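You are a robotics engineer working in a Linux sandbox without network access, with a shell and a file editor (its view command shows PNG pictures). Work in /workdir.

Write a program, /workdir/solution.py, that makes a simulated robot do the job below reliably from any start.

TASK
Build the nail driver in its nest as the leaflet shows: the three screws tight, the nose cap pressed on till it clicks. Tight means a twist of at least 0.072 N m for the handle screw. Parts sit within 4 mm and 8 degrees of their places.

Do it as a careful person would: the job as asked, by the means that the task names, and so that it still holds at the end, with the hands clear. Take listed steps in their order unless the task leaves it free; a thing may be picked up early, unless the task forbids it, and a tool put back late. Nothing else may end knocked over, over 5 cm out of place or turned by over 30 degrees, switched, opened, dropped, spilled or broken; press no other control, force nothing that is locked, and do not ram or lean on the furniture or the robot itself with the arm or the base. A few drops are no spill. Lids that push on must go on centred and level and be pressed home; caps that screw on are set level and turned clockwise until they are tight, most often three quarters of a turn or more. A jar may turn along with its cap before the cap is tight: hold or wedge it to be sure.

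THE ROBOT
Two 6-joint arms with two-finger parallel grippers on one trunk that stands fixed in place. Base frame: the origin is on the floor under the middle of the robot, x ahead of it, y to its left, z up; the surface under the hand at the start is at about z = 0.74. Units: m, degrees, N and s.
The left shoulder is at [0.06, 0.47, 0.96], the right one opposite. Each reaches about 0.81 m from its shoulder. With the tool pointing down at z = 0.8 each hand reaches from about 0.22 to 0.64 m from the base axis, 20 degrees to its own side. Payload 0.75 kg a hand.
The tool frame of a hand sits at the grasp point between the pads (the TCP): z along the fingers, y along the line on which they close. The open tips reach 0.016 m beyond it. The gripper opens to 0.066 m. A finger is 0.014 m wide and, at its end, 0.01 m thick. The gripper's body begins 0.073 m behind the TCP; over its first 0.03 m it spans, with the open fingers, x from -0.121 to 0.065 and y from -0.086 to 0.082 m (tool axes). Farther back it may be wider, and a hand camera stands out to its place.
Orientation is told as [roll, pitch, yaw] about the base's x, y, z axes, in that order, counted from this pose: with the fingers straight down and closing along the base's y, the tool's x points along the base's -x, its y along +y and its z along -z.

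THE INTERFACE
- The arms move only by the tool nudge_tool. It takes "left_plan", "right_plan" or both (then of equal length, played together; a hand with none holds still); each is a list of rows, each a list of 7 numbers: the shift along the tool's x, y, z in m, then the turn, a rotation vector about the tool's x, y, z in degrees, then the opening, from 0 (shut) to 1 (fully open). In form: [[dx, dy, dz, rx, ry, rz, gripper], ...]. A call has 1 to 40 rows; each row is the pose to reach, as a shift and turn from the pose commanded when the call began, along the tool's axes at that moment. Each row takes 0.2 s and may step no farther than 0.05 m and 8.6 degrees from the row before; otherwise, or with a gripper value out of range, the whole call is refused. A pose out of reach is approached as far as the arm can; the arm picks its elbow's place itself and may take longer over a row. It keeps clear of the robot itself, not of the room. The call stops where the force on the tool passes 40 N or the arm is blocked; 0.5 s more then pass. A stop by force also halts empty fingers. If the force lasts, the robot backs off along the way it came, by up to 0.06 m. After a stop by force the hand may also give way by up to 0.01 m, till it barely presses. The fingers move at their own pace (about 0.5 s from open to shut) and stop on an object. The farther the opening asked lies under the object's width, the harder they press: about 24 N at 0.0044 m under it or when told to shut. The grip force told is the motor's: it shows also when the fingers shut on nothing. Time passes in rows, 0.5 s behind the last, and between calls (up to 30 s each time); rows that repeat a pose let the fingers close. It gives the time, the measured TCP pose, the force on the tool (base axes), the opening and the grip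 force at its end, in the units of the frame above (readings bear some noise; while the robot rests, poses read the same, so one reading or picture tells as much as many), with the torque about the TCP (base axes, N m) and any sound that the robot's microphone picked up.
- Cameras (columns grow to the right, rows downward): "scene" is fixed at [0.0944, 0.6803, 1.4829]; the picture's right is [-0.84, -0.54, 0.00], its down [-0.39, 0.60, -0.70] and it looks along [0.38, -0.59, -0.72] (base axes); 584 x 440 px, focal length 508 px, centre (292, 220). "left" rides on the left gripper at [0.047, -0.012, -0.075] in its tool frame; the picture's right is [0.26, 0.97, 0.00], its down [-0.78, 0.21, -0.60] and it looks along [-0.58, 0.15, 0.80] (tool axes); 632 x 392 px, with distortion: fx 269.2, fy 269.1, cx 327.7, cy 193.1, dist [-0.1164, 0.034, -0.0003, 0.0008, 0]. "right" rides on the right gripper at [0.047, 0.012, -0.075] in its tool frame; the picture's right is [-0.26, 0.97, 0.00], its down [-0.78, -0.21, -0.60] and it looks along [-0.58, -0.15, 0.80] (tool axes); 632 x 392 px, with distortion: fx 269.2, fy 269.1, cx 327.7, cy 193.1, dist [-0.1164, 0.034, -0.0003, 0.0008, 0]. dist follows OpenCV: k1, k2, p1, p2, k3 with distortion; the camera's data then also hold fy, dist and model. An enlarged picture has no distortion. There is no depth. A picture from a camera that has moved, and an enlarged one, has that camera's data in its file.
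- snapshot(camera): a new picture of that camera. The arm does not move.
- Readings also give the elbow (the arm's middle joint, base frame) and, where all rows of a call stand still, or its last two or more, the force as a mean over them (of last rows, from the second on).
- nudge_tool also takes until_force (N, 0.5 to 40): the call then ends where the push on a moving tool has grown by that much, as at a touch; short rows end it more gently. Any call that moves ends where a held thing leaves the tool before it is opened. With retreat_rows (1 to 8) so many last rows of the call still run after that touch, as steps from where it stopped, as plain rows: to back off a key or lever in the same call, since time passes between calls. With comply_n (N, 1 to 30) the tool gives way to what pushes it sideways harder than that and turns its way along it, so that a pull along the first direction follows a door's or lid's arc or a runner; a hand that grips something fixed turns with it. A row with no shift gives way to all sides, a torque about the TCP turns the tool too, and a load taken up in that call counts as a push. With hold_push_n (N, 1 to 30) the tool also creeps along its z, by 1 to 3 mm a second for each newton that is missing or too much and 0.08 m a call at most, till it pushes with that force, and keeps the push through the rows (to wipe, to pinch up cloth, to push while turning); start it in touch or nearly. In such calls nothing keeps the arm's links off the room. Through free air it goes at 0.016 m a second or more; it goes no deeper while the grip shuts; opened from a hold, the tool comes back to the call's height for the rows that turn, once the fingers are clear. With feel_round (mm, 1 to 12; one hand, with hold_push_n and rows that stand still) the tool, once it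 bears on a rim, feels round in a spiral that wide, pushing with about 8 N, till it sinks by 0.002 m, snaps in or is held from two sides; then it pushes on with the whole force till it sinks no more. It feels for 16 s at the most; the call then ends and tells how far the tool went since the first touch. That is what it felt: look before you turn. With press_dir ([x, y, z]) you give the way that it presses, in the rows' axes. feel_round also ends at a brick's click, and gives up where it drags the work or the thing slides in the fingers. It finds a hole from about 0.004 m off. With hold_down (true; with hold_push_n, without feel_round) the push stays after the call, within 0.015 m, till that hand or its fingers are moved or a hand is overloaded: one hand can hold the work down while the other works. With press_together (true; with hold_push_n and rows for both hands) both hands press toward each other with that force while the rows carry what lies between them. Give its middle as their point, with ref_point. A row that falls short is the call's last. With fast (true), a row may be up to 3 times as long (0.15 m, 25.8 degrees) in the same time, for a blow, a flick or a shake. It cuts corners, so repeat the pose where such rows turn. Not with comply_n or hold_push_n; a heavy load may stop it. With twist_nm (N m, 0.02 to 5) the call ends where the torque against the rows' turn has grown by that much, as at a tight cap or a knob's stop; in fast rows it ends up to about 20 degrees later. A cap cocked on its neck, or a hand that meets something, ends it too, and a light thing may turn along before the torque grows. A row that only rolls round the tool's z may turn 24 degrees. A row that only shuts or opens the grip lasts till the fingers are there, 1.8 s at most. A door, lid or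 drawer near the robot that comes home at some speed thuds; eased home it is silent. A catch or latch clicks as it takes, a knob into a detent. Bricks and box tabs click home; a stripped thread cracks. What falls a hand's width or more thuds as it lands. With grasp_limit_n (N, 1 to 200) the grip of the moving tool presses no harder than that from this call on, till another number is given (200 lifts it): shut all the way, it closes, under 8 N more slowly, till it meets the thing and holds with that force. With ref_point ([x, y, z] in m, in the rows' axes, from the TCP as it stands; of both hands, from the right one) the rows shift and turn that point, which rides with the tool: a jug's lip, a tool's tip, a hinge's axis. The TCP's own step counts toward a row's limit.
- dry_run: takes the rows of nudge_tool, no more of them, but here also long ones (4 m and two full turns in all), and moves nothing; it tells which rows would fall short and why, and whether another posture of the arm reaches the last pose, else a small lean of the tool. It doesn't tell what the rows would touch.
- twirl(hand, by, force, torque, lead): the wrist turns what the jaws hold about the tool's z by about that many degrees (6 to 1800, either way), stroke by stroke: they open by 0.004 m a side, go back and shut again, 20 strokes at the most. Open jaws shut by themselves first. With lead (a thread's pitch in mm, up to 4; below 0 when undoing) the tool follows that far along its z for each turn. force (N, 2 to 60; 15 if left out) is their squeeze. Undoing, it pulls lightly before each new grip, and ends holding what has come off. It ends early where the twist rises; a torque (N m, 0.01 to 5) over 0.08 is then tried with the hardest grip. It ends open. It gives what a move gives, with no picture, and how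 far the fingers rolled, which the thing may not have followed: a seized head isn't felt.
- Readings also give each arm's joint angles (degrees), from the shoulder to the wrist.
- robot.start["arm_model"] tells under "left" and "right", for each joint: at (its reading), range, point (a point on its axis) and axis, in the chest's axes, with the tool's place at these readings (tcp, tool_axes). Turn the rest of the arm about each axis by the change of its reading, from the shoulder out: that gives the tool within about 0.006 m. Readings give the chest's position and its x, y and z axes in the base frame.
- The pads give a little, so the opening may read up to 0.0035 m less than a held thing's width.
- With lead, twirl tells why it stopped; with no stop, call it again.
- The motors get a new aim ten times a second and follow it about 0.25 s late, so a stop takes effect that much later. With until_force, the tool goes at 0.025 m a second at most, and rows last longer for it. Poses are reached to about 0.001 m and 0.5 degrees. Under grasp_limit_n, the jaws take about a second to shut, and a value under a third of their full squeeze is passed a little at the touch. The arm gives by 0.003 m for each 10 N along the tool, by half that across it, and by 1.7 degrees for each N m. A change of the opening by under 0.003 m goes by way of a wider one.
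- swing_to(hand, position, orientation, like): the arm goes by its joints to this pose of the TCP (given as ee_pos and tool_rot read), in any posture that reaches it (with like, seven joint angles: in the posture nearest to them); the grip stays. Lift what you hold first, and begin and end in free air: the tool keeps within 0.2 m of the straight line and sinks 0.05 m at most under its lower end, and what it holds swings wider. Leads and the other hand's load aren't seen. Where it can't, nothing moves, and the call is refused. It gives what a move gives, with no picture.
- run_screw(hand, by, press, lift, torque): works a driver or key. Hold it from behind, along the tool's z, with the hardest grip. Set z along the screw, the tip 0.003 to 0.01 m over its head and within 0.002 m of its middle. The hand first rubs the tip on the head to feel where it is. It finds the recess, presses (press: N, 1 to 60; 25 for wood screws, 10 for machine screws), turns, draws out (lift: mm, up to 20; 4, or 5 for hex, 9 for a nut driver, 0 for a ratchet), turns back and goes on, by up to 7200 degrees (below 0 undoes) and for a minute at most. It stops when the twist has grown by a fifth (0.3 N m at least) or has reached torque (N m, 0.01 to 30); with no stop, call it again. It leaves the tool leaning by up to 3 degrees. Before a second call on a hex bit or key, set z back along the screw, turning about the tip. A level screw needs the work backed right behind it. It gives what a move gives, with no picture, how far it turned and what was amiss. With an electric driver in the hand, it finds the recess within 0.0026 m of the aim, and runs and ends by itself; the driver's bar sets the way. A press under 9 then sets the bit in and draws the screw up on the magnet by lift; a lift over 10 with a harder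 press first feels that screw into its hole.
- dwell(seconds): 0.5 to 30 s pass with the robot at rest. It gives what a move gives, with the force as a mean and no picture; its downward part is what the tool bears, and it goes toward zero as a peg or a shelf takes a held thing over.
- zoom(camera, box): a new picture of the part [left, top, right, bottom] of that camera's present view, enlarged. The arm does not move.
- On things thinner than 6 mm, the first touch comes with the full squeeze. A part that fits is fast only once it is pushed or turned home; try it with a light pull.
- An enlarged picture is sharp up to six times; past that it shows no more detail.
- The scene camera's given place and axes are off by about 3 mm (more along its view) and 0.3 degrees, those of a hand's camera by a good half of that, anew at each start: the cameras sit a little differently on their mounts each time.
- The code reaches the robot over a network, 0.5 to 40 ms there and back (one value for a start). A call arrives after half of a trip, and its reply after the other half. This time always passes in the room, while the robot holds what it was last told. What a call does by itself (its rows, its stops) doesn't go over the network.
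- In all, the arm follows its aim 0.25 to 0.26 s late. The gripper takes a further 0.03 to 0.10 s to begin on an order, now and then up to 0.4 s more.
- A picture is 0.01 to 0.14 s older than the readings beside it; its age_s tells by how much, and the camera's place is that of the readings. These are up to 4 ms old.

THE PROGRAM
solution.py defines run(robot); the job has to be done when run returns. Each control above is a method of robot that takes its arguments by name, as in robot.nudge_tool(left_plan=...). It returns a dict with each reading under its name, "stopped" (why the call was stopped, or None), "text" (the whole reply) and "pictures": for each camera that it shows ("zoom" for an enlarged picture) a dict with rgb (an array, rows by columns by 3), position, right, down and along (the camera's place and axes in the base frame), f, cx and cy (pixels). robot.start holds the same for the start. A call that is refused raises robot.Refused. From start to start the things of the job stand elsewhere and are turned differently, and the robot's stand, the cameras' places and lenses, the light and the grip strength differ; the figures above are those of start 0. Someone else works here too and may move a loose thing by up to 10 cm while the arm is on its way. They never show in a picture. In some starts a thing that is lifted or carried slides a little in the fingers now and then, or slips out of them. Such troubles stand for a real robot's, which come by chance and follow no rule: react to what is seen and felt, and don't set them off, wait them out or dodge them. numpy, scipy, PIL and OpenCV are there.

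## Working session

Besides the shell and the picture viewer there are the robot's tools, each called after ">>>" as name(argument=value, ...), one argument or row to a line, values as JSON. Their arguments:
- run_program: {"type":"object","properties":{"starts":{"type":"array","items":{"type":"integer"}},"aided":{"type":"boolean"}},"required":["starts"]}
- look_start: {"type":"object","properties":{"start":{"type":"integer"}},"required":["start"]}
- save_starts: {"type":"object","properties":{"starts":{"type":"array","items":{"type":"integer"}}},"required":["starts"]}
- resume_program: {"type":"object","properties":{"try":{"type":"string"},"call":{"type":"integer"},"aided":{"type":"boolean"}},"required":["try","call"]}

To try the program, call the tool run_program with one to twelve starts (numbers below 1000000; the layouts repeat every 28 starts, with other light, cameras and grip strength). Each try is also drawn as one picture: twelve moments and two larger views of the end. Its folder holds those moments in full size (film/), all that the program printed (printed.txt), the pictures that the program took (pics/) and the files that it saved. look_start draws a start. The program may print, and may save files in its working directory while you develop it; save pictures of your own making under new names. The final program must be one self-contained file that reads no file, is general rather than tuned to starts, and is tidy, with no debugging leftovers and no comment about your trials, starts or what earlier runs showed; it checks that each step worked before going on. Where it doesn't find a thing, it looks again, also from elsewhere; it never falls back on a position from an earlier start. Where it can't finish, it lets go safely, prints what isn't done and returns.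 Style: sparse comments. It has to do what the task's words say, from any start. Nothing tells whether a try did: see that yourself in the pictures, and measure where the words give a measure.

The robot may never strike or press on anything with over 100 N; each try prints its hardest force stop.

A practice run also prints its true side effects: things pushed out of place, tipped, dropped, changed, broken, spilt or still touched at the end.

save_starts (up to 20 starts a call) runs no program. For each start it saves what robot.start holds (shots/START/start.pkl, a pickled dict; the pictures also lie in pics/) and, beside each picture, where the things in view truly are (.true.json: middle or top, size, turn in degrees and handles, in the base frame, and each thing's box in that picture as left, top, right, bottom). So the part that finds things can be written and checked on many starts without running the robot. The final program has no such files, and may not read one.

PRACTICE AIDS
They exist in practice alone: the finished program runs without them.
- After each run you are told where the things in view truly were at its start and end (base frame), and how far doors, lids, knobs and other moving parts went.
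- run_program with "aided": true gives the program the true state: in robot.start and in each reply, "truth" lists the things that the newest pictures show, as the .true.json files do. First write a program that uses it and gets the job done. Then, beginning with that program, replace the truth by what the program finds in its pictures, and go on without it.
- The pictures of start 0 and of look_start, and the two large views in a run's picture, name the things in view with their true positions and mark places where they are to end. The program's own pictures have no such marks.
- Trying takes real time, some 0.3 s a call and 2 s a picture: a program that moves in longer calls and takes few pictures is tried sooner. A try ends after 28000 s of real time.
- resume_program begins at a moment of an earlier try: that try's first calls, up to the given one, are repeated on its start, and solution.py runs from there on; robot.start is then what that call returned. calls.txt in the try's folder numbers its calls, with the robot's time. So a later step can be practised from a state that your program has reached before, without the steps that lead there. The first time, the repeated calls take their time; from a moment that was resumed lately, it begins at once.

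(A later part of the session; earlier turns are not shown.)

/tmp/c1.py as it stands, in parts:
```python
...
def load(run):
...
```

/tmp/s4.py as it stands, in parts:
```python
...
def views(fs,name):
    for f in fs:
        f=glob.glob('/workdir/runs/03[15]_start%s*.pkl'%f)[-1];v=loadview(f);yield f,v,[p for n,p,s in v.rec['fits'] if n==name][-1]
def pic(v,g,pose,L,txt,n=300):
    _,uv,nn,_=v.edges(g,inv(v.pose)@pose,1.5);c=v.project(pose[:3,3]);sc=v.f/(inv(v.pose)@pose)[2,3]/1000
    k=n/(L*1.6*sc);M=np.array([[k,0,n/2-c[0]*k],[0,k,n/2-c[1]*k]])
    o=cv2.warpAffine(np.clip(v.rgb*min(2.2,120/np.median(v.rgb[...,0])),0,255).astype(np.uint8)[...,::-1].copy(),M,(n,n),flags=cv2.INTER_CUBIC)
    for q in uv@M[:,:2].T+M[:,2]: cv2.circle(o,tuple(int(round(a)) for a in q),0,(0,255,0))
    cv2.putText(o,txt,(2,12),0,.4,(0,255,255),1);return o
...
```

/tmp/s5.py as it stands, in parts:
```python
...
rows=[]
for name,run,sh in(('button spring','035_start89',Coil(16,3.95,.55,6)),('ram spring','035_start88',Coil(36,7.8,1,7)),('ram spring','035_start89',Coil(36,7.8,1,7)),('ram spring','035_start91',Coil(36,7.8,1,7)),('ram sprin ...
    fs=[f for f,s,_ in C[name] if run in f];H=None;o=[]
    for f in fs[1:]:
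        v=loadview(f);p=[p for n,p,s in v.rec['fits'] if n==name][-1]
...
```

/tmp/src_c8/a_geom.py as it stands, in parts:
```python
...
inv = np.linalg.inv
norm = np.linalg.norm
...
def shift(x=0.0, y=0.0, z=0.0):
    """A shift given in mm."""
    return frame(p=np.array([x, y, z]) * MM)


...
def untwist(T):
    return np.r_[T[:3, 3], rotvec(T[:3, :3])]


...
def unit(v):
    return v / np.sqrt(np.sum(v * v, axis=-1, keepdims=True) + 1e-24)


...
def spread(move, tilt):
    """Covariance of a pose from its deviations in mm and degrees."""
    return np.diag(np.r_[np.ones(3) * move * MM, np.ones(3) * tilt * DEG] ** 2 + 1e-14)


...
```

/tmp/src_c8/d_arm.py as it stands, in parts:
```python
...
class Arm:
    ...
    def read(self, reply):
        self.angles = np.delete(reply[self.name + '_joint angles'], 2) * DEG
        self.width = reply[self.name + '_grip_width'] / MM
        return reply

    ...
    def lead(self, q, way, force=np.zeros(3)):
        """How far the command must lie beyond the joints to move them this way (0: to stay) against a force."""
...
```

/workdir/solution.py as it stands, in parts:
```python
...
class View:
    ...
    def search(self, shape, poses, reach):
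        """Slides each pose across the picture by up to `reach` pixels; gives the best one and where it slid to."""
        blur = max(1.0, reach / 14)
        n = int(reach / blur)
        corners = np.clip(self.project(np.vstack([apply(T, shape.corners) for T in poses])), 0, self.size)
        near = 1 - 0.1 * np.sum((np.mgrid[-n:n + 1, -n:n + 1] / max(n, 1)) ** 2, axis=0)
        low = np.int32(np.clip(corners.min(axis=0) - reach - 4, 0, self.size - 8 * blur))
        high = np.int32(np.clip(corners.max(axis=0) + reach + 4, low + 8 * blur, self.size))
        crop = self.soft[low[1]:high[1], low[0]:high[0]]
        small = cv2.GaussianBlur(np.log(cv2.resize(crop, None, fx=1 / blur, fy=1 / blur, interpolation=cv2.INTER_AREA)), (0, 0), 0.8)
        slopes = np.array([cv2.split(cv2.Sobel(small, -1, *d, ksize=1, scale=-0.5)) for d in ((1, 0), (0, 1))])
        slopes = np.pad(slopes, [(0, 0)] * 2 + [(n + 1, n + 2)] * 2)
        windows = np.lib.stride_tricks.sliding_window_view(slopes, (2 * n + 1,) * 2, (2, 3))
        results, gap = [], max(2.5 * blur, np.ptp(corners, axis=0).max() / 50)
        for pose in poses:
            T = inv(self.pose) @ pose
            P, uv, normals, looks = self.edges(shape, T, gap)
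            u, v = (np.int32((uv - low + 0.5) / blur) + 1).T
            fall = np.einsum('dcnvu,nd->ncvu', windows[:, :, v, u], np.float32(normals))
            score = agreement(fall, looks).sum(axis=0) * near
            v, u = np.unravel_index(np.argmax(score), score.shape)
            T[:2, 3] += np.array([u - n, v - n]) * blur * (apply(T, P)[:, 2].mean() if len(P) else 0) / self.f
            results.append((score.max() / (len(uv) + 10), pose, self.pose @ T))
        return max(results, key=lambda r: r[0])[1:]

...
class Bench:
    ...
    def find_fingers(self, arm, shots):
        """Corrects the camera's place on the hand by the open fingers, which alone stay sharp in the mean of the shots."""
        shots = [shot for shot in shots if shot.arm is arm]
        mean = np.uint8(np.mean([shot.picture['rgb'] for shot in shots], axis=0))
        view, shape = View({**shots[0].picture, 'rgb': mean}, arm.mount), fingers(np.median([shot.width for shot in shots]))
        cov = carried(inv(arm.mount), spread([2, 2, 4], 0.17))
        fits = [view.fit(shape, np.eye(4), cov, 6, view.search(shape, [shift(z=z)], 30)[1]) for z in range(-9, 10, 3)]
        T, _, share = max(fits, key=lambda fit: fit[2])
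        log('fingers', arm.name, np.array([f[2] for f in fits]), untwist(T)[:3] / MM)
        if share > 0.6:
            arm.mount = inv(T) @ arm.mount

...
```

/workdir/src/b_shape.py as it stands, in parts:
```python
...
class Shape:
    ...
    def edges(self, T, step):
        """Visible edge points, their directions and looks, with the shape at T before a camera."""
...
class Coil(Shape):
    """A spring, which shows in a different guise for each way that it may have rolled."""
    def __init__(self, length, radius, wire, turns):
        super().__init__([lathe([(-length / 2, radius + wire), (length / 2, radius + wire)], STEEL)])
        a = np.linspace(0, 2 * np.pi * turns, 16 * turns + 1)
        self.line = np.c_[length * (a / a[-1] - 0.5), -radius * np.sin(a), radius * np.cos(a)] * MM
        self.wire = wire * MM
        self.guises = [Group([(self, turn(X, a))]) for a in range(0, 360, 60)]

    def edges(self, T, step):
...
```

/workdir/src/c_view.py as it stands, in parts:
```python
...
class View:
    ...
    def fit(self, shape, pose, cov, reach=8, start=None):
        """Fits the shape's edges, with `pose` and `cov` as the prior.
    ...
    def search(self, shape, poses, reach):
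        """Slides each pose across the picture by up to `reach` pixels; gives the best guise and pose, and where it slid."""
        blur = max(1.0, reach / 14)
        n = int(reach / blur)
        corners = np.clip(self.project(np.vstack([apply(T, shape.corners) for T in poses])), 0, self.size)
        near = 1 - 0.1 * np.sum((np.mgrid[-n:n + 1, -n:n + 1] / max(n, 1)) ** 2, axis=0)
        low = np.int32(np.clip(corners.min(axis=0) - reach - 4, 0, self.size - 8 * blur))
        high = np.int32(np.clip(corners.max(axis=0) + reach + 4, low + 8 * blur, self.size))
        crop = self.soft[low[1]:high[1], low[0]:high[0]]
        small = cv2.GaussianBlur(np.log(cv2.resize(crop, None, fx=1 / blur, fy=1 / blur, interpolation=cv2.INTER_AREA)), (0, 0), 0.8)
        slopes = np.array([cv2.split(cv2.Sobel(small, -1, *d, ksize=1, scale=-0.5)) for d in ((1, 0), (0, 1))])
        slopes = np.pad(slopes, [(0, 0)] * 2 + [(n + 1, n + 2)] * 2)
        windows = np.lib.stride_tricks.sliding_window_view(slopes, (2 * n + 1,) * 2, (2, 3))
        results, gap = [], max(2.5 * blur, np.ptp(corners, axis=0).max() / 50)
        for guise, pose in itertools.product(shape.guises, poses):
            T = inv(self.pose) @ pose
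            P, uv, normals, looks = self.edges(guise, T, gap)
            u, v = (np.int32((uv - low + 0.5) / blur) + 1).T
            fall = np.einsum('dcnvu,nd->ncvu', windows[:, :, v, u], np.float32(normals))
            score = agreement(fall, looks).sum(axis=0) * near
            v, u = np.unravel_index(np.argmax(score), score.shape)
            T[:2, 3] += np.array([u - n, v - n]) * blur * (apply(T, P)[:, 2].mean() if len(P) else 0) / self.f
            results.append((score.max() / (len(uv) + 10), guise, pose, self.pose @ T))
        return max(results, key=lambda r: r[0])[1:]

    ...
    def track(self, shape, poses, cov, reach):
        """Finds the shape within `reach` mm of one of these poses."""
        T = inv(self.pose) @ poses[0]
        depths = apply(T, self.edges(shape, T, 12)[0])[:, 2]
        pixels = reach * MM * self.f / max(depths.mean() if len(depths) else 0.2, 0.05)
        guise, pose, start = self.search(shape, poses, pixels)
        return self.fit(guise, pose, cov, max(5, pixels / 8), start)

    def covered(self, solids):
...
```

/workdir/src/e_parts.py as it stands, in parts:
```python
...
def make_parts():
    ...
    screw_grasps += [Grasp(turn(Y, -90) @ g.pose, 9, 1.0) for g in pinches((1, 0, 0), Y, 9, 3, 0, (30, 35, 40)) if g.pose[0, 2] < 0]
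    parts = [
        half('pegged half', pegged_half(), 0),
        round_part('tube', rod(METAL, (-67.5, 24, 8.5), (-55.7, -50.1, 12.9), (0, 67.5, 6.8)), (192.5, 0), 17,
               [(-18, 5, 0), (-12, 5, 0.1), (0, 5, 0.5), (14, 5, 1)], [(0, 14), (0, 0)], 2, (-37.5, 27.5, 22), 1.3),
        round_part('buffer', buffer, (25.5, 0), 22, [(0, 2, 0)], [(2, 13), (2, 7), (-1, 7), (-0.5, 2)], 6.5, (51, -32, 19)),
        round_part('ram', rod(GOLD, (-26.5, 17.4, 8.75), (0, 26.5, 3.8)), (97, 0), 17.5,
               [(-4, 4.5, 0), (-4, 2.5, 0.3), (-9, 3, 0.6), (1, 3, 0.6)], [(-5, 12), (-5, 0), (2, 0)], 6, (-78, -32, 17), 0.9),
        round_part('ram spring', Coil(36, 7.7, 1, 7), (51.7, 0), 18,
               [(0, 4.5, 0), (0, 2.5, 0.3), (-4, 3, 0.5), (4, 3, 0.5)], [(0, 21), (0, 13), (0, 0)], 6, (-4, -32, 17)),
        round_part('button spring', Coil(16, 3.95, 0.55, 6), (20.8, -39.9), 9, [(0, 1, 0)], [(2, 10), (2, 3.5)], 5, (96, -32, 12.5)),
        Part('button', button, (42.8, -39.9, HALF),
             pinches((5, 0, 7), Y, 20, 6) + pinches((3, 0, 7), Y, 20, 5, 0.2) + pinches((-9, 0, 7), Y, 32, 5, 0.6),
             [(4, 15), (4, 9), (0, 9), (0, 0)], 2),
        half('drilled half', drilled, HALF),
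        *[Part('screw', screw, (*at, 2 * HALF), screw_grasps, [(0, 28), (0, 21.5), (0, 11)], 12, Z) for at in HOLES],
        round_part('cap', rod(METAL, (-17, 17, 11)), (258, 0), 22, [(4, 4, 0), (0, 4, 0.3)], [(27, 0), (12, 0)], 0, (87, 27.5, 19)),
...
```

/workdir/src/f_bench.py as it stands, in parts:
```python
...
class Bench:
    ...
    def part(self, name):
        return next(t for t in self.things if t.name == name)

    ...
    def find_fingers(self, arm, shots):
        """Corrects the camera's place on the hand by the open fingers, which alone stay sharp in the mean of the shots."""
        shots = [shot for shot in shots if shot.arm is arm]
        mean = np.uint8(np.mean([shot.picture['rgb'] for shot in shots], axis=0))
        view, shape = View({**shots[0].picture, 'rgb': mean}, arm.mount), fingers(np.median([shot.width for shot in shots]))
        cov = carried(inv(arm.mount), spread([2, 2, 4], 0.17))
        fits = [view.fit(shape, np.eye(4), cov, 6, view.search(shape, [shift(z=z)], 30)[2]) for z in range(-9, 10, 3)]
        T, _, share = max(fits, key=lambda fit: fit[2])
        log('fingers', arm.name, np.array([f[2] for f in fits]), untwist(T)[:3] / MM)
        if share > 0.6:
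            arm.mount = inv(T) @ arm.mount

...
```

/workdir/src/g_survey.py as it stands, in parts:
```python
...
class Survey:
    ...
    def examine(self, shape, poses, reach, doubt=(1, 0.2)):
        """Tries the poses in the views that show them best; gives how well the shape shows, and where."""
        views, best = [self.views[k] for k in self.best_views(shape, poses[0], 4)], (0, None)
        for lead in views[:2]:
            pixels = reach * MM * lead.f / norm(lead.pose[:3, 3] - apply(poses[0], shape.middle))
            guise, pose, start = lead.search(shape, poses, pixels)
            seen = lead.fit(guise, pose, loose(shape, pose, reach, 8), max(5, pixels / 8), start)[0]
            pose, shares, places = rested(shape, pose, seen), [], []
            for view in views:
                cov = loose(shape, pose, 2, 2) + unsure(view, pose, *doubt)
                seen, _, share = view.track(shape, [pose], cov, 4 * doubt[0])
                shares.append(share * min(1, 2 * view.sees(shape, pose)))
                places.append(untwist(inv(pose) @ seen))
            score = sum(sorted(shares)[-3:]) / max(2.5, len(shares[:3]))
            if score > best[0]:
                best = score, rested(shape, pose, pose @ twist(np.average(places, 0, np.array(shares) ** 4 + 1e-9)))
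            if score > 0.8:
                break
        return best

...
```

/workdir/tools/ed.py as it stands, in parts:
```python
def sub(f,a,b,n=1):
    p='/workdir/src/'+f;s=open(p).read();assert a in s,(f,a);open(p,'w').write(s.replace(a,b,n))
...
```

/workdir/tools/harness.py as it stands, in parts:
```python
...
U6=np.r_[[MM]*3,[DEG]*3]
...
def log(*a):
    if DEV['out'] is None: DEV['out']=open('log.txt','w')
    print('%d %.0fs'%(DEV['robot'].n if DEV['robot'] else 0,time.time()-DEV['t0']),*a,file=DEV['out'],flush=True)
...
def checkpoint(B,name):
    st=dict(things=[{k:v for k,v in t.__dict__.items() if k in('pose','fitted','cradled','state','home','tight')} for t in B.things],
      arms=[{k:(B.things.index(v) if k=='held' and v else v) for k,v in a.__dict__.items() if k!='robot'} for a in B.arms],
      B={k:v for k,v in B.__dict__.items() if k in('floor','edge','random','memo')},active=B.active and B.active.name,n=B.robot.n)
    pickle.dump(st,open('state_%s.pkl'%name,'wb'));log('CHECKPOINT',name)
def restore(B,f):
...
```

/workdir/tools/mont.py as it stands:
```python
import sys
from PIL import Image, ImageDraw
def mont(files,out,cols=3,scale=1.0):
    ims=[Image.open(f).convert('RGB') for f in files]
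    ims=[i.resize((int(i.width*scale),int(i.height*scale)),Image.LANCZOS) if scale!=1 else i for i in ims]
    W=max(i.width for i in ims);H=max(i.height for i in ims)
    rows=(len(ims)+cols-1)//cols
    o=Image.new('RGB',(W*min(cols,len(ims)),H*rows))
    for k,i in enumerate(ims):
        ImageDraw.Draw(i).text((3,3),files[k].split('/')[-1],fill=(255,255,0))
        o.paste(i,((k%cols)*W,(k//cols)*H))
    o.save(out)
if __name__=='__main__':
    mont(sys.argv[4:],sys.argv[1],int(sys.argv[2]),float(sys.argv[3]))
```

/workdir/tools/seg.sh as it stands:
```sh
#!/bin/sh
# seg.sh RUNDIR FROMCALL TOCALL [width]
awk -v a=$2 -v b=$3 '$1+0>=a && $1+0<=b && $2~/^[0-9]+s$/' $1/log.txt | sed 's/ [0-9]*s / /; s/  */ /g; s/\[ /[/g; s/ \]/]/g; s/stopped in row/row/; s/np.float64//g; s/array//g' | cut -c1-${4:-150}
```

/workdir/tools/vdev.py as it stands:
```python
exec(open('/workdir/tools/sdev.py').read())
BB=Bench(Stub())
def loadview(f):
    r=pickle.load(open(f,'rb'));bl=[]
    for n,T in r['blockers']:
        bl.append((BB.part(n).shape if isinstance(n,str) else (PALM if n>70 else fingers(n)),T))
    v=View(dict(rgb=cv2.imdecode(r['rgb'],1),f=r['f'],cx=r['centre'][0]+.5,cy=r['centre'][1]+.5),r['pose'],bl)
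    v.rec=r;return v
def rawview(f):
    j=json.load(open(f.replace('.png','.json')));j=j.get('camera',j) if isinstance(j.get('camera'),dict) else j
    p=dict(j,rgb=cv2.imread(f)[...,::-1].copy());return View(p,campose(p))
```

```bash
cd /workdir; cat > /tmp/f41.py <<'E'
import re,glob,sys,pickle,numpy as np,collections
sh={'l':np.array([.06,.47,.96]),'r':np.array([.06,-.47,.96])}
H=collections.defaultdict(lambda:[0,0])
for d in sys.argv[1:]:
    V=[]
    for f in sorted(glob.glob(d+'/v*.pkl')):
        r=pickle.load(open(f,'rb'));w,T=r['blockers'][0]
        if w<45:
            wr=T[:3,3]-.2*T[:3,2];V.append((int(f.split('/v')[-1][:4]),wr))
    L=[l for l in open(d+'/log.txt') if re.match(r'\d+ \d+s ',l)];out=[];arm='l'
    for i,l in enumerate(L):
        p=l.split()
        if p[2]=='PLAN' and "('" in l: arm=l.split("('")[1][0]
        if p[2]=='align' and V:
            n=int(p[0]);c,wr=min(V,key=lambda v:abs(v[0]-n));s=np.linalg.norm(wr-sh[arm])
            k=round(s/.005)*.005;H[k][0]+=1;H[k][1]+=' STOP ' in L[i-1] and '40 N' in L[i-1]
for k in sorted(H):
    if k>.53: print('%.3f'%k,H[k],end='; ')
E
python3 /tmp/f41.py runs/035_*; echo; grep -h "PLAN" runs/035_start{89,105,84,88,95}/log.txt | sed 's/ [0-9]*s / /; s/  */ /g; s/np.float64//g; s/array//g' | cut -c1-120 | head -40
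```

```text
0.535 [15, 0]; 0.540 [7, 0]; 0.545 [8, 0]; 0.550 [8, 0]; 0.555 [8, 0]; 0.560 [12, 0]; 0.565 [18, 0]; 0.570 [7, 1]; 0.575 [18, 0]; 0.580 [10, 0]; 0.585 [10, 3]; 0.590 [14, 3]; 0.595 [18, 3]; 0.600 [27, 7]; 0.695 [5, 0]; 0.700 [10, 0]; 0.705 [4, 0]; 
146 PLAN pegged half ('left', 0.72, 6, 0.0, ([ 0.26, 0. , -0.97]), ([ 0.26, 0. , -0.97]))
171 PLAN tube ('right', 1.8, 6, 0.0, ([ 0.15, 0.5 , -0.85]), ([ 0.17, 0. , -0.98]))
209 PLAN buffer ('right', 2.54, 6, 4.4, ([ 0.34, 0.09, -0.94]), ([ 0.34, 0.09, -0.94]))
248 PLAN ram ('right', 1.55, 6, 0.0, ([ 0.25, 0.26, -0.93]), ([ 0.26, 0. , -0.97]))
294 PLAN ram spring ('right', 1.45, 6, 0.8, ([ 0.25, 0.17, -0.95]), ([ 0.26, 0.09, -0.96]))
510 PLAN button spring ('right', 1.51, 6, 2.8, ([ 0.26, 0. , -0.97]), ([ 0.26, 0.09, -0.96]))
526 PLAN button spring ('right', 1.51, 6, 2.8, ([ 0.26, 0. , -0.97]), ([ 0.26, 0.09, -0.96]))
586 PLAN button ('left', 1.41, 6, 0.0, ([ 0.34, 0. , -0.94]), ([ 0.34, 0. , -0.94]))
739 PLAN drilled half ('left', 1.78, 6, 0.0, ([-0.17, 0. , -0.98]), ([-0.17, 0. , -0.98]))
827 PLAN screw ('right', 1.31, 6, 4.0, ([-0.17, 0. , -0.98]), ([-0.17, 0. , -0.98]))
860 PLAN screw ('right', 0.99, 6, 3.7, ([-0.09, 0. , -1. ]), ([-0.09, 0. , -1. ]))
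895 PLAN screw ('left', 1.75, 6, 4.0, ([-0.26, 0. , -0.97]), ([-0.26, 0. , -0.97]))
157 PLAN pegged half ('left', 0.34, 6, 0.0, ([ 0.17, 0. , -0.98]), ([ 0.17, 0. , -0.98]))
189 PLAN tube ('right', 2.42, 6, 0.0, ([ 0.3 , 0.5 , -0.81]), ([ 0.34, 0. , -0.94]))
225 PLAN buffer None
254 PLAN buffer ('left', 1.25, 6, 3.0, ([ 0. , 0.34, -0.94]), ([ 0., 0., -1.]))
286 PLAN ram ('right', 3.81, 6, 1.4, ([ 0.48, 0.26, -0.84]), ([ 0.5 , 0.09, -0.86]))
349 PLAN ram spring None
377 PLAN ram spring ('left', 0.9, 6, 0.0, ([ 0.17, 0.26, -0.95]), ([ 0.17, 0. , -0.98]))
438 PLAN pegged half ('left', 0.0, 6, 0.0, ([ 0., 0., -1.]), ([ 0., 0., -1.]))
462 PLAN tube ('right', 0.87, 6, 0.0, ([ 0.16, 0.34, -0.93]), ([ 0.17, 0. , -0.98]))
499 PLAN buffer ('right', 3.06, 6, 4.4, ([-0.42, 0. , -0.91]), ([-0.42, -0.09, -0.9 ]))
551 PLAN ram ('right', 0.72, 6, 0.0, ([ 0.25, 0.17, -0.95]), ([ 0.26, 0. , -0.97]))
584 PLAN ram ('left', 0.71, 6, 0.0, ([ 0.08, -0.26, -0.96]), ([ 0.09, 0. , -1. ]))
627 PLAN ram spring ('right', 1.57, 6, 0.5, ([ 0.26, 0. , -0.97]), ([ 0.26, 0.09, -0.96]))
834 PLAN ram spring ('left', 0.21, 6, 0.9, ([-0. , 0.01, -1. ]), ([ 0., 0., -1.]))
879 PLAN ram spring None
122 PLAN pegged half ('left', 0.23, 6, 0.0, ([ 0.17, 0. , -0.98]), ([ 0.17, 0. , -0.98]))
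156 PLAN tube ('right', 0.52, 6, 0.0, ([ 0.17, 0.26, -0.95]), ([ 0.17, 0. , -0.98]))
190 PLAN buffer ('right', 1.58, 6, 3.0, ([ 0.26, 0. , -0.97]), ([ 0.26, 0. , -0.97]))
222 PLAN ram ('right', 0.45, 6, 0.9, ([ 0.09, 0.17, -0.98]), ([ 0.09, 0. , -1. ]))
250 PLAN ram spring ('right', 0.59, 6, 0.1, ([ 0.17, 0. , -0.98]), ([ 0.17, 0.09, -0.98]))
153 PLAN pegged half ('right', 1.56, 6, 0.0, ([ 0.09, 0. , -1. ]), ([ 0.09, 0. , -1. ]))
193 PLAN tube ('right', 0.03, 6, 0.0, ([ 0. , 0.09, -1. ]), ([ 0., 0., -1.]))
224 PLAN buffer ('right', 0.75, 6, 3.0, ([ 0., 0., -1.]), ([ 0., 0., -1.]))
260 PLAN ram ('right', 0.06, 6, 0.0, ([-0.09, 0. , -1. ]), ([-0.09, 0. , -1. ]))
291 PLAN ram spring ('right', 0.06, 6, 0.0, ([-0.09, 0. , -1. ]), ([-0.09, 0. , -1. ]))
473 PLAN ram spring ('right', 0.05, 6, 0.0, ([-0.09, 0. , -1. ]), ([-0.09, 0. , -1. ]))
728 PLAN ram spring ('right', 0.05, 6, 0.0, ([-0.09, -0. , -1. ]), ([-0.09, 0. , -1. ]))
787 PLAN ram spring None
```

```bash
cd /workdir; grep -h "would meet\|out of reach" runs/035_*/log.txt | sed 's/[0-9.-]\+/N/g' | sort | uniq -c | sort -rn | cut -c1-260 | head -12; tools/seg.sh runs/035_start100 356 412 140 | grep -v STOP; grep -A8 "^38[0-9] .*STOP\|^37[0-9] .*STOP" runs/035_start100/log.txt | cut -c1-250 | head -12
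```

```text
     89 right hand out of reach, approached as far as the arm can: row N (row N: joint N at its end (N is at the shoulder); short by N m and N degrees)
     17 right hand out of reach, approached as far as the arm can: row N (row N: the arm would meet the robot's body; short by N m and N degrees)
     14 right hand out of reach, approached as far as the arm can: row N (row N: joint N, N at its end (N is at the shoulder); short by N m and N degrees)
      3     raise Failed('the %s is out of reach' % partNname)
      2 <run_path>NFailed: the ram spring is out of reach
      1 right hand out of reach, approached as far as the arm can: row N (row N: the arm would meet the other arm; short by N m and N degrees)
      1 <run_path>NFailed: the ram is out of reach
356 sight button spring 0.73 [-1.01 1.08 2.2 0.13 0.14 -0.14]
364 pick miss [-1.83 -0.75 -0.8] width 7.8
366 lifted [0.5] [0.17 -0.09 -0.28 -0. -7.67 -0.08]
368 set down [0.56] [-0.08 -0.05 0.08 0. 4.01 -0.04]
372 set down [0.63 -1.03 1.19]
374 TRUTH [([0.282, -0.289, 0.769], 83, 5.0)]
374 FIND button spring [278.62 -280.98 744.4]
381 inspect button spring [278.62 -280.98 744.4] 4 0.80 1.0
381 PLAN button spring ('right', 2.69, 6, 2.8, ([0.42, 0. , -0.91]), ([0.42, 0.09, -0.9]))
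384 sight button spring 0.85 [-0.38 -0.11 -0.01 -0. 0. 0.19]
408 pick miss [-3.18 -21.62 -36.14] width 0.0
410 LOST button spring [([0.281, -0.289, 0.744], 90, 32.0)]
410 FIND button spring [278.9 -282.11 744.4]
385 1064s STOP None ngles: [59.0, 15.8, 0.0, 130.6, -37.1, 47.1, -47.2]
right_elbow: [0.133, -0.353, 1.2318]
right hand out of reach, approached as far as the arm can: row 2 (row 2: the arm would meet the robot's body; short by 0.011 m and 0.0 degrees)
right joints allow a turn about the tool's z of: [220.0, 0.0]
chest position: [-0.0001, 0.0004, 0.9596]
chest axes: [[1.0, 0.0, 0.0], [0.0, 1.0, 0.0], [0.0, 0.0, 1.0]]
387 1066s STOP None angles: [59.0, 15.8, 0.0, 130.6, -36.8, 46.9, -47.6]
right_elbow: [0.133, -0.353, 1.2318]
right hand out of reach, approached as far as the arm can: row 2 (row 2: the arm would meet the robot's body; short by 0.01 m and 0.0 degrees)
right joints allow a turn about the tool's z of: [220.0, 0.0]
chest position: [-0.0001, 0.0004, 0.9596]
chest axes: [[1.0, 0.0, 0.0], [0.0, 1.0, 0.0], [0.0, 0.0, 1.0]]
```

```bash
cd /workdir; grep -H "CHECKPOINT \(looked\|tube\|ram_spring\)" runs/03[0-5]*/log.txt | sed 's/runs.//; s/.log.txt//; s/CHECKPOINT//' | awk -F: '{a[$1]=a[$1]" |"$2} END{for(k in a) print k,a[k]}' | sort | tail -22; nproc; uptime
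```

```text
031_start58  |96 163s  looked |157 234s  tube |341 501s  ram_spring
031_start66  |97 173s  looked
031_start77  |103 187s  looked |130 222s  tube
034_start28  |132 287s  looked |245 478s  tube |289 548s  ram_spring
034_start31  |98 223s  looked |146 303s  tube |189 376s  ram_spring
034_start58  |96 217s  looked |150 304s  tube |181 354s  ram_spring
035_start100  |127 441s  looked |212 646s  tube |312 875s  ram_spring
035_start103  |98 385s  looked |152 532s  tube |435 1411s  ram_spring
035_start105  |133 454s  looked |189 583s  tube |349 931s  ram_spring
035_start84  |132 472s  looked |462 1163s  tube |627 1466s  ram_spring
035_start85  |138 487s  looked |256 749s  tube
035_start86  |97 344s  looked |160 496s  tube
035_start88  |98 368s  looked |156 517s  tube |250 727s  ram_spring
035_start89  |96 327s  looked |171 528s  tube |294 804s  ram_spring
035_start91  |98 352s  looked |156 514s  tube |259 741s  ram_spring
035_start93  |132 519s  looked |232 762s  tube |373 1056s  ram_spring
035_start95  |98 340s  looked |193 572s  tube |291 808s  ram_spring
035_start97  |101 398s  looked |180 625s  tube |331 1070s  ram_spring
2
 14:00:35 up  7:41,  0 users,  load average: 0.09, 0.27, 0.41
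```

```bash
cd /workdir; python3 tools/mont.py /tmp/m.png 3 0.8 runs/035_start84/v0270*.png runs/035_start93/v0159*.png runs/035_start93/v0169*.png $(ls runs/035_start84/v0276*.png) ; cat tools/lay.py
```

```text
exec(open('/workdir/tools/sdev.py').read())
NAMES={'pegged half':'pegged handle half','drilled half':'drilled handle half','button':'release button','screw':'handle screw'}
def nestof(s):
    T=truth(s)
    if 'screw stand' in T:
        c=T['screw stand'][0]['centre'];return flat(c[0]+.1,c[1]+.35,.746,-np.pi/2)
    p=pickle.load(open(f'/workdir/shots/{s}/start.pkl','rb'))['pictures']['scene'];v=View(p,campose(p));best=[]
    for x in (.362,.412,.462):
        for y in np.arange(-.035,.166,.05):
            N=flat(x,y,.746,-np.pi/2);best.append((v.track(NEST,[N],unsure(v,N,4,.4),10)[2],x,y))
    b=max(best);return flat(b[1],b[2],.746,-np.pi/2)
def layout(s):
    T=truth(s)
    for k in LOGS:
        if k%28==s: T={**T,**load(k)[1]}
    B=Bench(Stub());B.nest.pose=nestof(s);B.floor=TABLE+.04;B.edge=B.nest.pose[0,3]-.168
    if 'works board' in T:
        t=T['works board'][0];B.board.pose=flat(*t['centre'][:2],TABLE,t['yaw']*DEG)
    if 'electric cross screwdriver' in T:
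        t=T['electric cross screwdriver'][0];B.rack.pose=B.part('driver').pose=flat(*t['centre'][:2],TABLE+.006,t['yaw']*DEG)
    B.leaflet.pose=flat(B.nest.middle[0]+.27,B.nest.middle[1],TABLE,0)
    B.stand.pose=flat(B.nest.pose[0,3]-.1,B.nest.pose[1,3]-.35,TABLE,-np.pi/2)
    k=0
    for p in B.parts:
        if p.cradled: p.pose=None if B.board.pose is None else B.board.pose@p.cradle
        elif p.name=='screw':
            L=T.get('handle screw',[])
            if k<len(L):
                t=L[k];p.pose=placed(p.shape,t['centre'][:2],max(TABLE,t['foot_top_z'][0]),turn(Z,t['yaw'])@turn(Y,85.5 if t['tilt']>45 else 0))
            k+=1
        elif p.name in NAMES and NAMES[p.name] in T: p.pose=truepose(T[NAMES[p.name]][0],p.name)
    return B,T
```

View /tmp/m.png

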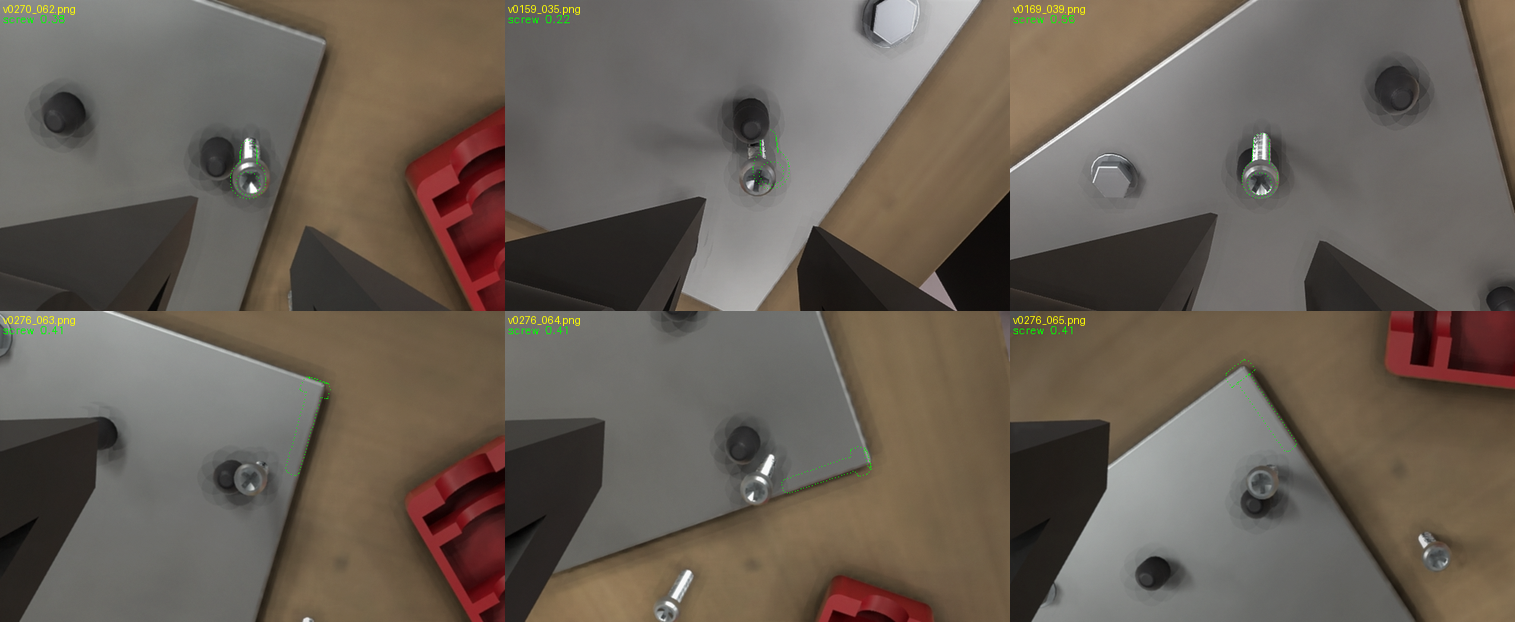

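```bash
cd /workdir
python3 - <<'E'
exec(open('/workdir/tools/ed.py').read())
# tracker: best guise by its fit
sub('c_view.py','gives the best guise and pose, and where it slid.','gives the best one and where it slid to.')
sub('c_view.py','''        for guise, pose in itertools.product(shape.guises, poses):
            T = inv(self.pose) @ pose
            P, uv, normals, looks = self.edges(guise, T, gap)''','''        for pose in poses:
            T = inv(self.pose) @ pose
            P, uv, normals, looks = self.edges(shape, T, gap)''')
sub('c_view.py','(len(uv) + 10), guise, pose, self.pose @ T))','(len(uv) + 10), pose, self.pose @ T))')
sub('c_view.py','''        guise, pose, start = self.search(shape, poses, pixels)
        return self.fit(guise, pose, cov, max(5, pixels / 8), start)
''','''        found = [(guise, *self.search(guise, poses, pixels)) for guise in shape.guises]
        return max((self.fit(guise, pose, cov, max(5, pixels / 8), start) for guise, pose, start in found), key=lambda fit: fit[2])
''')
sub('f_bench.py','view.search(shape, [shift(z=z)], 30)[2]','view.search(shape, [shift(z=z)], 30)[1]')
sub('g_survey.py','''            guise, pose, start = lead.search(shape, poses, pixels)
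            seen = lead.fit(guise, pose,''','''            pose, start = lead.search(shape, poses, pixels)
            seen = lead.fit(shape, pose,''')
sub('e_parts.py','Coil(36, 7.7, 1, 7)','Coil(36.4, 7.8, 1, 7)')
sub('b_shape.py','for a in range(0, 360, 60)]','for a in range(0, 360, 90)]')
E
cat > /tmp/s6.py <<'E'
import sys;sys.argv.append('x');exec(open('/tmp/s4.py').read())
C=pickle.load(open('/tmp/springviews.pkl','rb'))
o=[]
for name in('ram spring','button spring'):
    sh=BB.part(name).shape;seen=set()
    for f,s0,_ in C[name]:
        r=pickle.load(open(f,'rb'));names=[n for n,_,_ in r['fits']];p=[p for n,p,s in r['fits'] if n==name][-1]
        kind='cradle' if names[0]=='board' else 'laid' if p[2,3]<.7655 and p[2,3]>.76 and sum(not isinstance(b[0],str) and b[0]<23 and b[0]<(19 if name[0]=='r' else 10) for b in r['blockers'])==0 and 'nest' in names else 'table' if p[2,3]<.752 else None
        if not kind or (kind,f[:-14]) in seen: continue
        seen.add((kind,f[:-14]));v=loadview(f)
        if kind=='cradle': cov,reach=spread([1.5,.7,.5],[.1,.5,.7]),3
        else: cov,reach=spread(2,3),5
        T,c,s=v.track(sh,[p],cov,reach)
        neg=[v.track(sh,[p@shift(*d)],cov,reach)[2] for d in((0,26,0),(0,-26,0))]
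        print(f[9:-4],kind,'old %.2f new %.2f'%(s0,s),(untwist(inv(p)@T)/U6)[[0,1,2,4,5]].round(1),np.array(neg))
        o.append(pic(v,sh,T,sh.corners[:,0].max()*2000,f[14:-8]+' %.2f'%s,190))
while len(o)%8: o.append(o[0]*0)
cv2.imwrite('/tmp/m.png',np.vstack([np.hstack(o[i:i+8]) for i in range(0,len(o),8)]))
E
python3 /tmp/s6.py
```

```text
start58/v0343_111 cradle old 0.62 new 0.42 [ 0.2  0.3  0.  -0.  -0.1] [0.   0.02]
start58/v0376_126 laid old 0.74 new 0.47 [-1.6  0.8 -0.8 -0.2  0.2] [0.1  0.07]
start100/v0314_100 cradle old 0.59 new 0.43 [-0.1  0.3  0.   0.  -0.1] [0.   0.01]
start100/v0340_113 laid old 0.73 new 0.60 [ 0.9 -0.3 -1.4  0.2 -0.3] [0.19 0.1 ]
start103/v0437_169 cradle old 0.50 new 0.35 [ 0.7  0.1 -0.1 -0.  -0.1] [0.   0.01]
start105/v0351_110 cradle old 0.58 new 0.26 [-1.8  0.1 -0.1  0.  -0.1] [0.   0.01]
start105/v0369_114 table old 21.50 new 0.34 [ 2.2  0.4  1.3 -0.1 -1.4] [0.07 0.09]
start84/v0630_189 cradle old 0.70 new 0.34 [ 0.3  0.4  0.   0.  -0. ] [0.   0.01]
start88/v0252_074 cradle old 0.71 new 0.42 [-0.6  0.   0.1 -0.  -0.2] [0.01 0.01]
start89/v0296_089 cradle old 0.71 new 0.35 [ 0.  -0.1  0.  -0.   0.1] [0.02 0.02]
start89/v0509_164 laid old 0.83 new 0.65 [-0.1  1.   0.6  0.2 -0.3] [0.12 0.07]
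start91/v0261_078 cradle old 0.67 new 0.48 [ 1.  -0.   0.1 -0.1  0.1] [0.   0.02]
start93/v0375_113 cradle old 0.88 new 0.62 [-2.2  0.   0.1  0.  -0.1] [0.   0.01]
start95/v0293_085 cradle old 0.62 new 0.36 [-0.3  1.  -0.  -0.1  0.1] [0.01 0.01]
start95/v0463_174 laid old 0.46 new 0.34 [-0.3  0.6 -0.4 -0.  -0.4] [0.06 0.19]
start97/v0333_109 cradle old 0.71 new 0.36 [ 2.3  0.4  0.1 -0.  -0.1] [0.   0.01]
start58/v0380_128 cradle old 0.61 new 0.50 [ 1.4  0.1 -0.   0.  -0. ] [0.   0.01]
start58/v0407_139 laid old 0.73 new 0.45 [ 0.1 -0.2  0.3  1.4  0.6] [0.08 0.14]
start100/v0344_115 cradle old 0.24 new 0.21 [ 1.3  0.2 -0.  -0.   0. ] [0. 0.]
start100/v0381_119 table old 0.80 new 0.38 [ 0.1 -0.3  0.1 -1.4 -0.1] [0. 0.]
start89/v0513_166 cradle old 0.00 new 0.00 [ 0.  0.  0.  0. -0.] [0. 0.]
start89/v0585_187 laid old 0.85 new 0.22 [ 0.  -0.2  0.2 -0.8 -1.3] [0.05 0.09]
```

View /tmp/m.png

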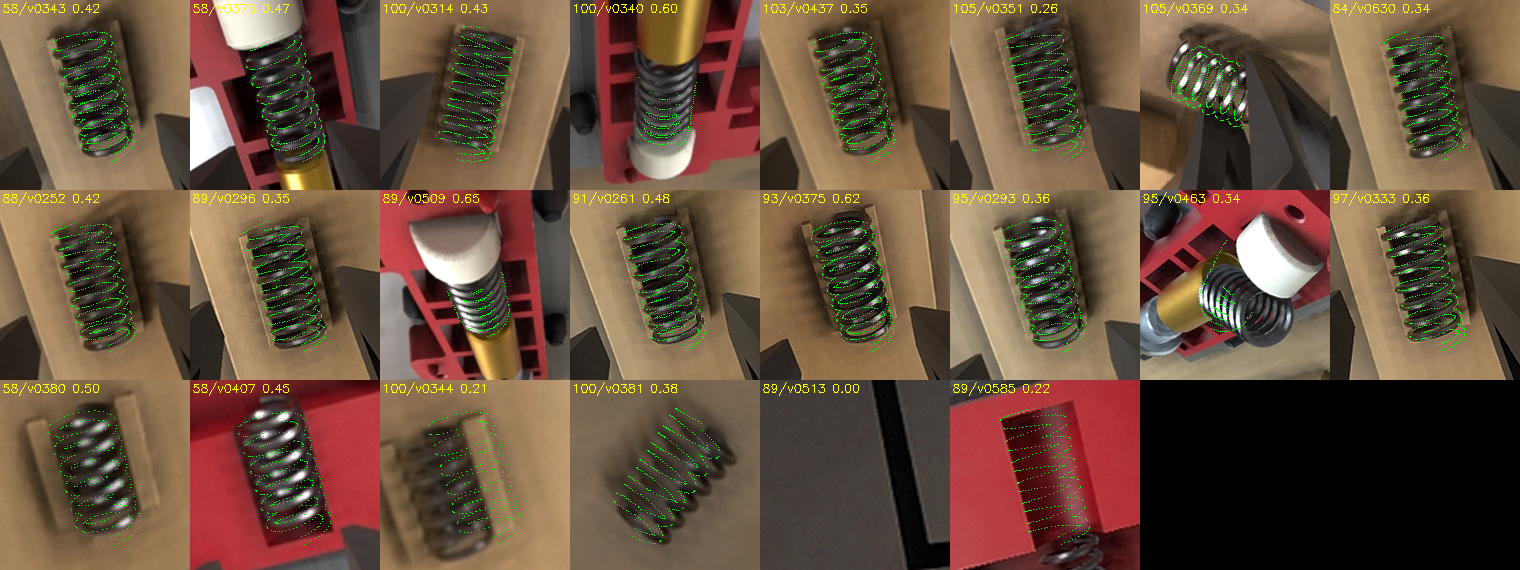

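```bash
cd /workdir; cat > /tmp/s7.py <<'E'
import sys;sys.argv.append('x');exec(open('/tmp/s4.py').read())
L='58/v0343 100/v0314 103/v0437 105/v0351 84/v0630 89/v0296 95/v0293 58/v0376 100/v0340 89/v0509 88/v0261 91/v0269 95/v0463'.split()
M='58/v0380 58/v0407 58/v0408 100/v0381 58/v0391 89/v0585_187'.split()
V=[(BB.part('ram spring').shape,v,p) for _,v,p in views(L,'ram spring')]+[(BB.part('button spring').shape,v,p) for _,v,p in views(M,'button spring')]
print(L,M)
old=Coil.edges
for near in(0,1):
  if near:
    def edges(self,T,step):
        rows=old(self,T,step);eye=inv(T)[:3,3];out=unit(rows[:,:3]*(0,1,1))
        return rows[np.sum(out*unit((eye-rows[:,:3])*(0,1,1)),axis=1)>-.35]
    Coil.edges=edges
  for look in((-1.3,0,.7,0),(-1.3,0,.7,.5),(-1.5,0,1.5,0),(-1.5,0,1.5,.5),(-1.5,0,1.3,0),(0,0,0,.5)):
    STEEL=look;R=[v.track(sh,[p],spread(1.5,2),4) for sh,v,p in V]
    neg=[v.track(sh,[p@shift(0,s*26,0)],spread(1.5,2),4)[2] for sh,v,p in V[7:12] for s in(1,-1)]
    print(near,look,np.array([r[2] for r in R]),'neg %.2f'%max(neg))
E
python3 /tmp/s7.py
```

```text
['58/v0343', '100/v0314', '103/v0437', '105/v0351', '84/v0630', '89/v0296', '95/v0293', '58/v0376', '100/v0340', '89/v0509', '88/v0261', '91/v0269', '95/v0463'] ['58/v0380', '58/v0407', '58/v0408', '100/v0381', '58/v0391', '89/v0585_187']
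0 (-1.3, 0, 0.7, 0) [0.43 0.43 0.39 0.33 0.36 0.33 0.42 0.43 0.36 0.62 0.43 0.64 0.28 0.51 0.43 0.55 0.38 0.78 0.21] neg 0.15
0 (-1.3, 0, 0.7, 0.5) [0.57 0.68 0.65 0.55 0.53 0.64 0.49 0.54 0.43 0.63 0.5  0.68 0.38 0.59 0.49 0.55 0.47 0.84 0.41] neg 0.19
0 (-1.5, 0, 1.5, 0) [0.42 0.62 0.44 0.52 0.56 0.54 0.49 0.54 0.59 0.39 0.45 0.61 0.27 0.59 0.62 0.49 0.31 0.5  0.35] neg 0.15
0 (-1.5, 0, 1.5, 0.5) [0.53 0.71 0.62 0.61 0.66 0.63 0.59 0.63 0.69 0.9  0.5  0.68 0.4  0.59 0.64 0.65 0.42 0.63 0.47] neg 0.22
0 (-1.5, 0, 1.3, 0) [0.38 0.57 0.45 0.51 0.5  0.48 0.45 0.45 0.52 0.54 0.44 0.62 0.31 0.42 0.55 0.44 0.28 0.61 0.3 ] neg 0.18
0 (0, 0, 0, 0.5) [0.75 0.77 0.76 0.69 0.75 0.82 0.73 0.72 0.67 0.88 0.65 0.78 0.54 0.76 0.74 0.82 0.61 0.79 0.43] neg 0.23
1 (-1.3, 0, 0.7, 0) [0.5  0.47 0.42 0.42 0.45 0.35 0.41 0.44 0.38 0.62 0.55 0.7  0.27 0.58 0.52 0.59 0.3  0.84 0.25] neg 0.20
1 (-1.3, 0, 0.7, 0.5) [0.67 0.61 0.74 0.47 0.55 0.52 0.53 0.55 0.42 0.63 0.61 0.73 0.38 0.69 0.58 0.58 0.48 0.87 0.46] neg 0.29
1 (-1.5, 0, 1.5, 0) [0.55 0.67 0.47 0.63 0.55 0.69 0.58 0.55 0.59 0.39 0.49 0.61 0.27 0.59 0.61 0.51 0.43 0.5  0.35] neg 0.26
1 (-1.5, 0, 1.5, 0.5) [0.6  0.74 0.68 0.67 0.73 0.72 0.65 0.61 0.67 0.9  0.51 0.61 0.41 0.76 0.61 0.67 0.51 0.69 0.51] neg 0.40
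1 (-1.5, 0, 1.3, 0) [0.47 0.61 0.53 0.56 0.5  0.5  0.54 0.46 0.51 0.54 0.47 0.65 0.29 0.47 0.51 0.46 0.37 0.66 0.35] neg 0.20
1 (0, 0, 0, 0.5) [0.82 0.82 0.87 0.71 0.81 0.81 0.83 0.73 0.67 0.88 0.66 0.87 0.48 0.85 0.74 0.85 0.59 0.88 0.54] neg 0.36
```

```bash
cd /workdir; sed -i 's/for near in(0,1)/for near in(0,)/; s/  for look in.*/  for look in((0,0,0,.35),(0,0,0,.25),(0,0,0,.18),(-.3,0,.3,.25),(-.5,0,.2,.25)):/' /tmp/s7.py; python3 /tmp/s7.py; sed -i 's/^rows=\[\]/rows=[];STEEL=(0,0,0,.3)/; s/Coil(36,7.8,1,7)/Coil(36.4,7.8,1,7)/g; s/for f in fs\[1:\]:/for f in fs[2 if name[0]=="b" else 1:]:/' /tmp/s5.py; python3 /tmp/s5.py
```

```text
['58/v0343', '100/v0314', '103/v0437', '105/v0351', '84/v0630', '89/v0296', '95/v0293', '58/v0376', '100/v0340', '89/v0509', '88/v0261', '91/v0269', '95/v0463'] ['58/v0380', '58/v0407', '58/v0408', '100/v0381', '58/v0391', '89/v0585_187']
0 (0, 0, 0, 0.35) [0.73 0.73 0.74 0.64 0.73 0.8  0.72 0.68 0.65 0.83 0.63 0.75 0.48 0.73 0.75 0.78 0.54 0.82 0.39] neg 0.18
0 (0, 0, 0, 0.25) [0.68 0.63 0.68 0.59 0.68 0.77 0.68 0.61 0.6  0.78 0.6  0.73 0.43 0.7  0.74 0.74 0.44 0.78 0.27] neg 0.17
0 (0, 0, 0, 0.18) [0.62 0.54 0.63 0.52 0.62 0.71 0.63 0.57 0.55 0.71 0.52 0.7  0.36 0.67 0.66 0.63 0.33 0.72 0.19] neg 0.16
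0 (-0.3, 0, 0.3, 0.25) [0.68 0.64 0.67 0.59 0.67 0.76 0.68 0.61 0.56 0.82 0.52 0.71 0.41 0.68 0.65 0.67 0.43 0.73 0.29] neg 0.17
0 (-0.5, 0, 0.2, 0.25) [0.65 0.61 0.67 0.41 0.62 0.62 0.51 0.52 0.42 0.53 0.47 0.64 0.37 0.61 0.44 0.58 0.45 0.83 0.25] neg 0.15Traceback (most recent call last):
  File "/tmp/s5.py", line 22, in <module>
    (g,T,c,s),ss=best(v,sh,p,4,spread([2,.5,2],[.1,5,1.5]))
                 ~~~~^^^^^^^^^^^^^^^^^^^^^^^^^^^^^^^^^^^^^^
  File "/tmp/s5.py", line 7, in best
    _,pose,start=v.search(g,[p@turn(Y,a) for a in tilts],px)
    ^^^^^^^^^^^^
ValueError: not enough values to unpack (expected 3, got 2)
```

```bash
cd /workdir; sed -i 's/_,pose,start=v.search/pose,start=v.search/; s/STEEL=(0,0,0,.3)/STEEL=(0,0,0,.28)/' /tmp/s5.py; python3 /tmp/s5.py | cut -c4-
```

```text
start89/v0543_168.pkl 3 [0.91 0.89 0.66 0.95] [ 0.07  0.39 -0.22 -1.54 -0.03]
start89/v0546_169.pkl 2 [0.71 0.7  0.78 0.75] [ 0.35  0.25 -0.39  5.16 -0.03]
start89/v0553_171.pkl 1 [0.8  0.82 0.82 0.82] [ 1.39  0.44 -0.08 -0.72 -0.16]
start89/v0556_173.pkl 0 [0.88 0.76 0.8  0.79] [ 0.9   0.38 -0.81 -1.21 -0.2 ]
start89/v0563_175.pkl 0 [0.84 0.8  0.78 0.81] [ 0.7   0.15 -0.02 -0.17 -0.41]
start89/v0570_177.pkl 0 [0.93 0.72 0.81 0.83] [ 0.73  0.48 -0.   -1.15  0.07]
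start88/v0258_075.pkl 0 [0.81 0.77 0.8  0.79] [-1.48  0.04  0.5   3.52  0.18]
start88/v0261_076.pkl 1 [0.6  0.7  0.69 0.67] [ 0.1  -0.11 -0.39  3.1   0.49]
start88/v0267_078.pkl 1 [0.58 0.64 0.63 0.62] [-0.51  0.09  0.26  1.03 -0.01]
start88/v0272_080.pkl 0 [0.66 0.66 0.63 0.65] [-1.35 -0.16  0.14  3.39  0.03]
start88/v0275_082.pkl 2 [0.66 0.65 0.67 0.67] [ 0.87  0.12  0.45  5.05 -0.28]
start88/v0278_084.pkl 1 [0.6  0.68 0.68 0.67] [-0.16  0.03 -0.7   1.68 -0.61]
start89/v0304_090.pkl 3 [0.78 0.77 0.79 0.83] [ 2.43  0.03  1.36 -2.94 -0.21]
start89/v0307_091.pkl 1 [0.63 0.64 0.62 0.62] [-0.35 -0.06  0.15 -0.41 -0.25]
start89/v0314_093.pkl 0 [0.69 0.61 0.62 0.61] [ 2.75  0.04  1.29  2.61 -0.38]
start89/v0322_095.pkl 1 [0.73 0.75 0.7  0.73] [ 2.87  0.11  0.63 -4.21 -0.17]
start89/v0329_097.pkl 1 [0.7  0.75 0.66 0.64] [ 3.41  0.06  0.73 -7.08 -0.46]
start89/v0336_099.pkl 0 [0.75 0.74 0.71 0.72] [ 1.5   0.23  1.84 -5.06 -0.13]
start91/v0266_079.pkl 3 [0.81 0.81 0.82 0.86] [ 0.88  0.23  1.71 -4.57  0.33]
start91/v0269_080.pkl 3 [0.71 0.7  0.72 0.74] [ 1.37  0.04  0.52 -4.27  0.54]
start91/v0272_082.pkl 3 [0.68 0.71 0.68 0.74] [ 0.89  0.04  1.23 -2.78  0.14]
start91/v0275_084.pkl 2 [0.71 0.71 0.75 0.73] [ 0.13 -0.03  0.41 -4.67  0.39]
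start91/v0278_086.pkl 2 [0.73 0.73 0.78 0.72] [-0.16 -0.03  0.93 -4.82  0.51]
start91/v0282_088.pkl 0 [0.8  0.75 0.73 0.75] [-2.45 -0.13  0.15 -4.07  0.41]
tart100/v0319_101.pkl 0 [0.49 0.47 0.44 0.48] [ 0.53  0.04 -0.2  -1.33 -0.17]
tart100/v0322_102.pkl 3 [0.51 0.46 0.5  0.53] [ 1.05  0.09 -0.95 -7.12 -0.4 ]
tart100/v0325_104.pkl 3 [0.48 0.45 0.45 0.49] [-0.11  0.13  0.46  5.06  0.95]
tart100/v0328_106.pkl 0 [0.53 0.49 0.49 0.52] [ 1.5   0.08  0.05 -7.75 -0.  ]
tart100/v0331_108.pkl 3 [0.53 0.52 0.55 0.56] [ 0.95  0.2  -1.61 -6.36 -0.02]
tart100/v0334_110.pkl 3 [0.57 0.51 0.53 0.6 ] [ 0.99  0.24 -1.59 -7.07  0.5 ]
```

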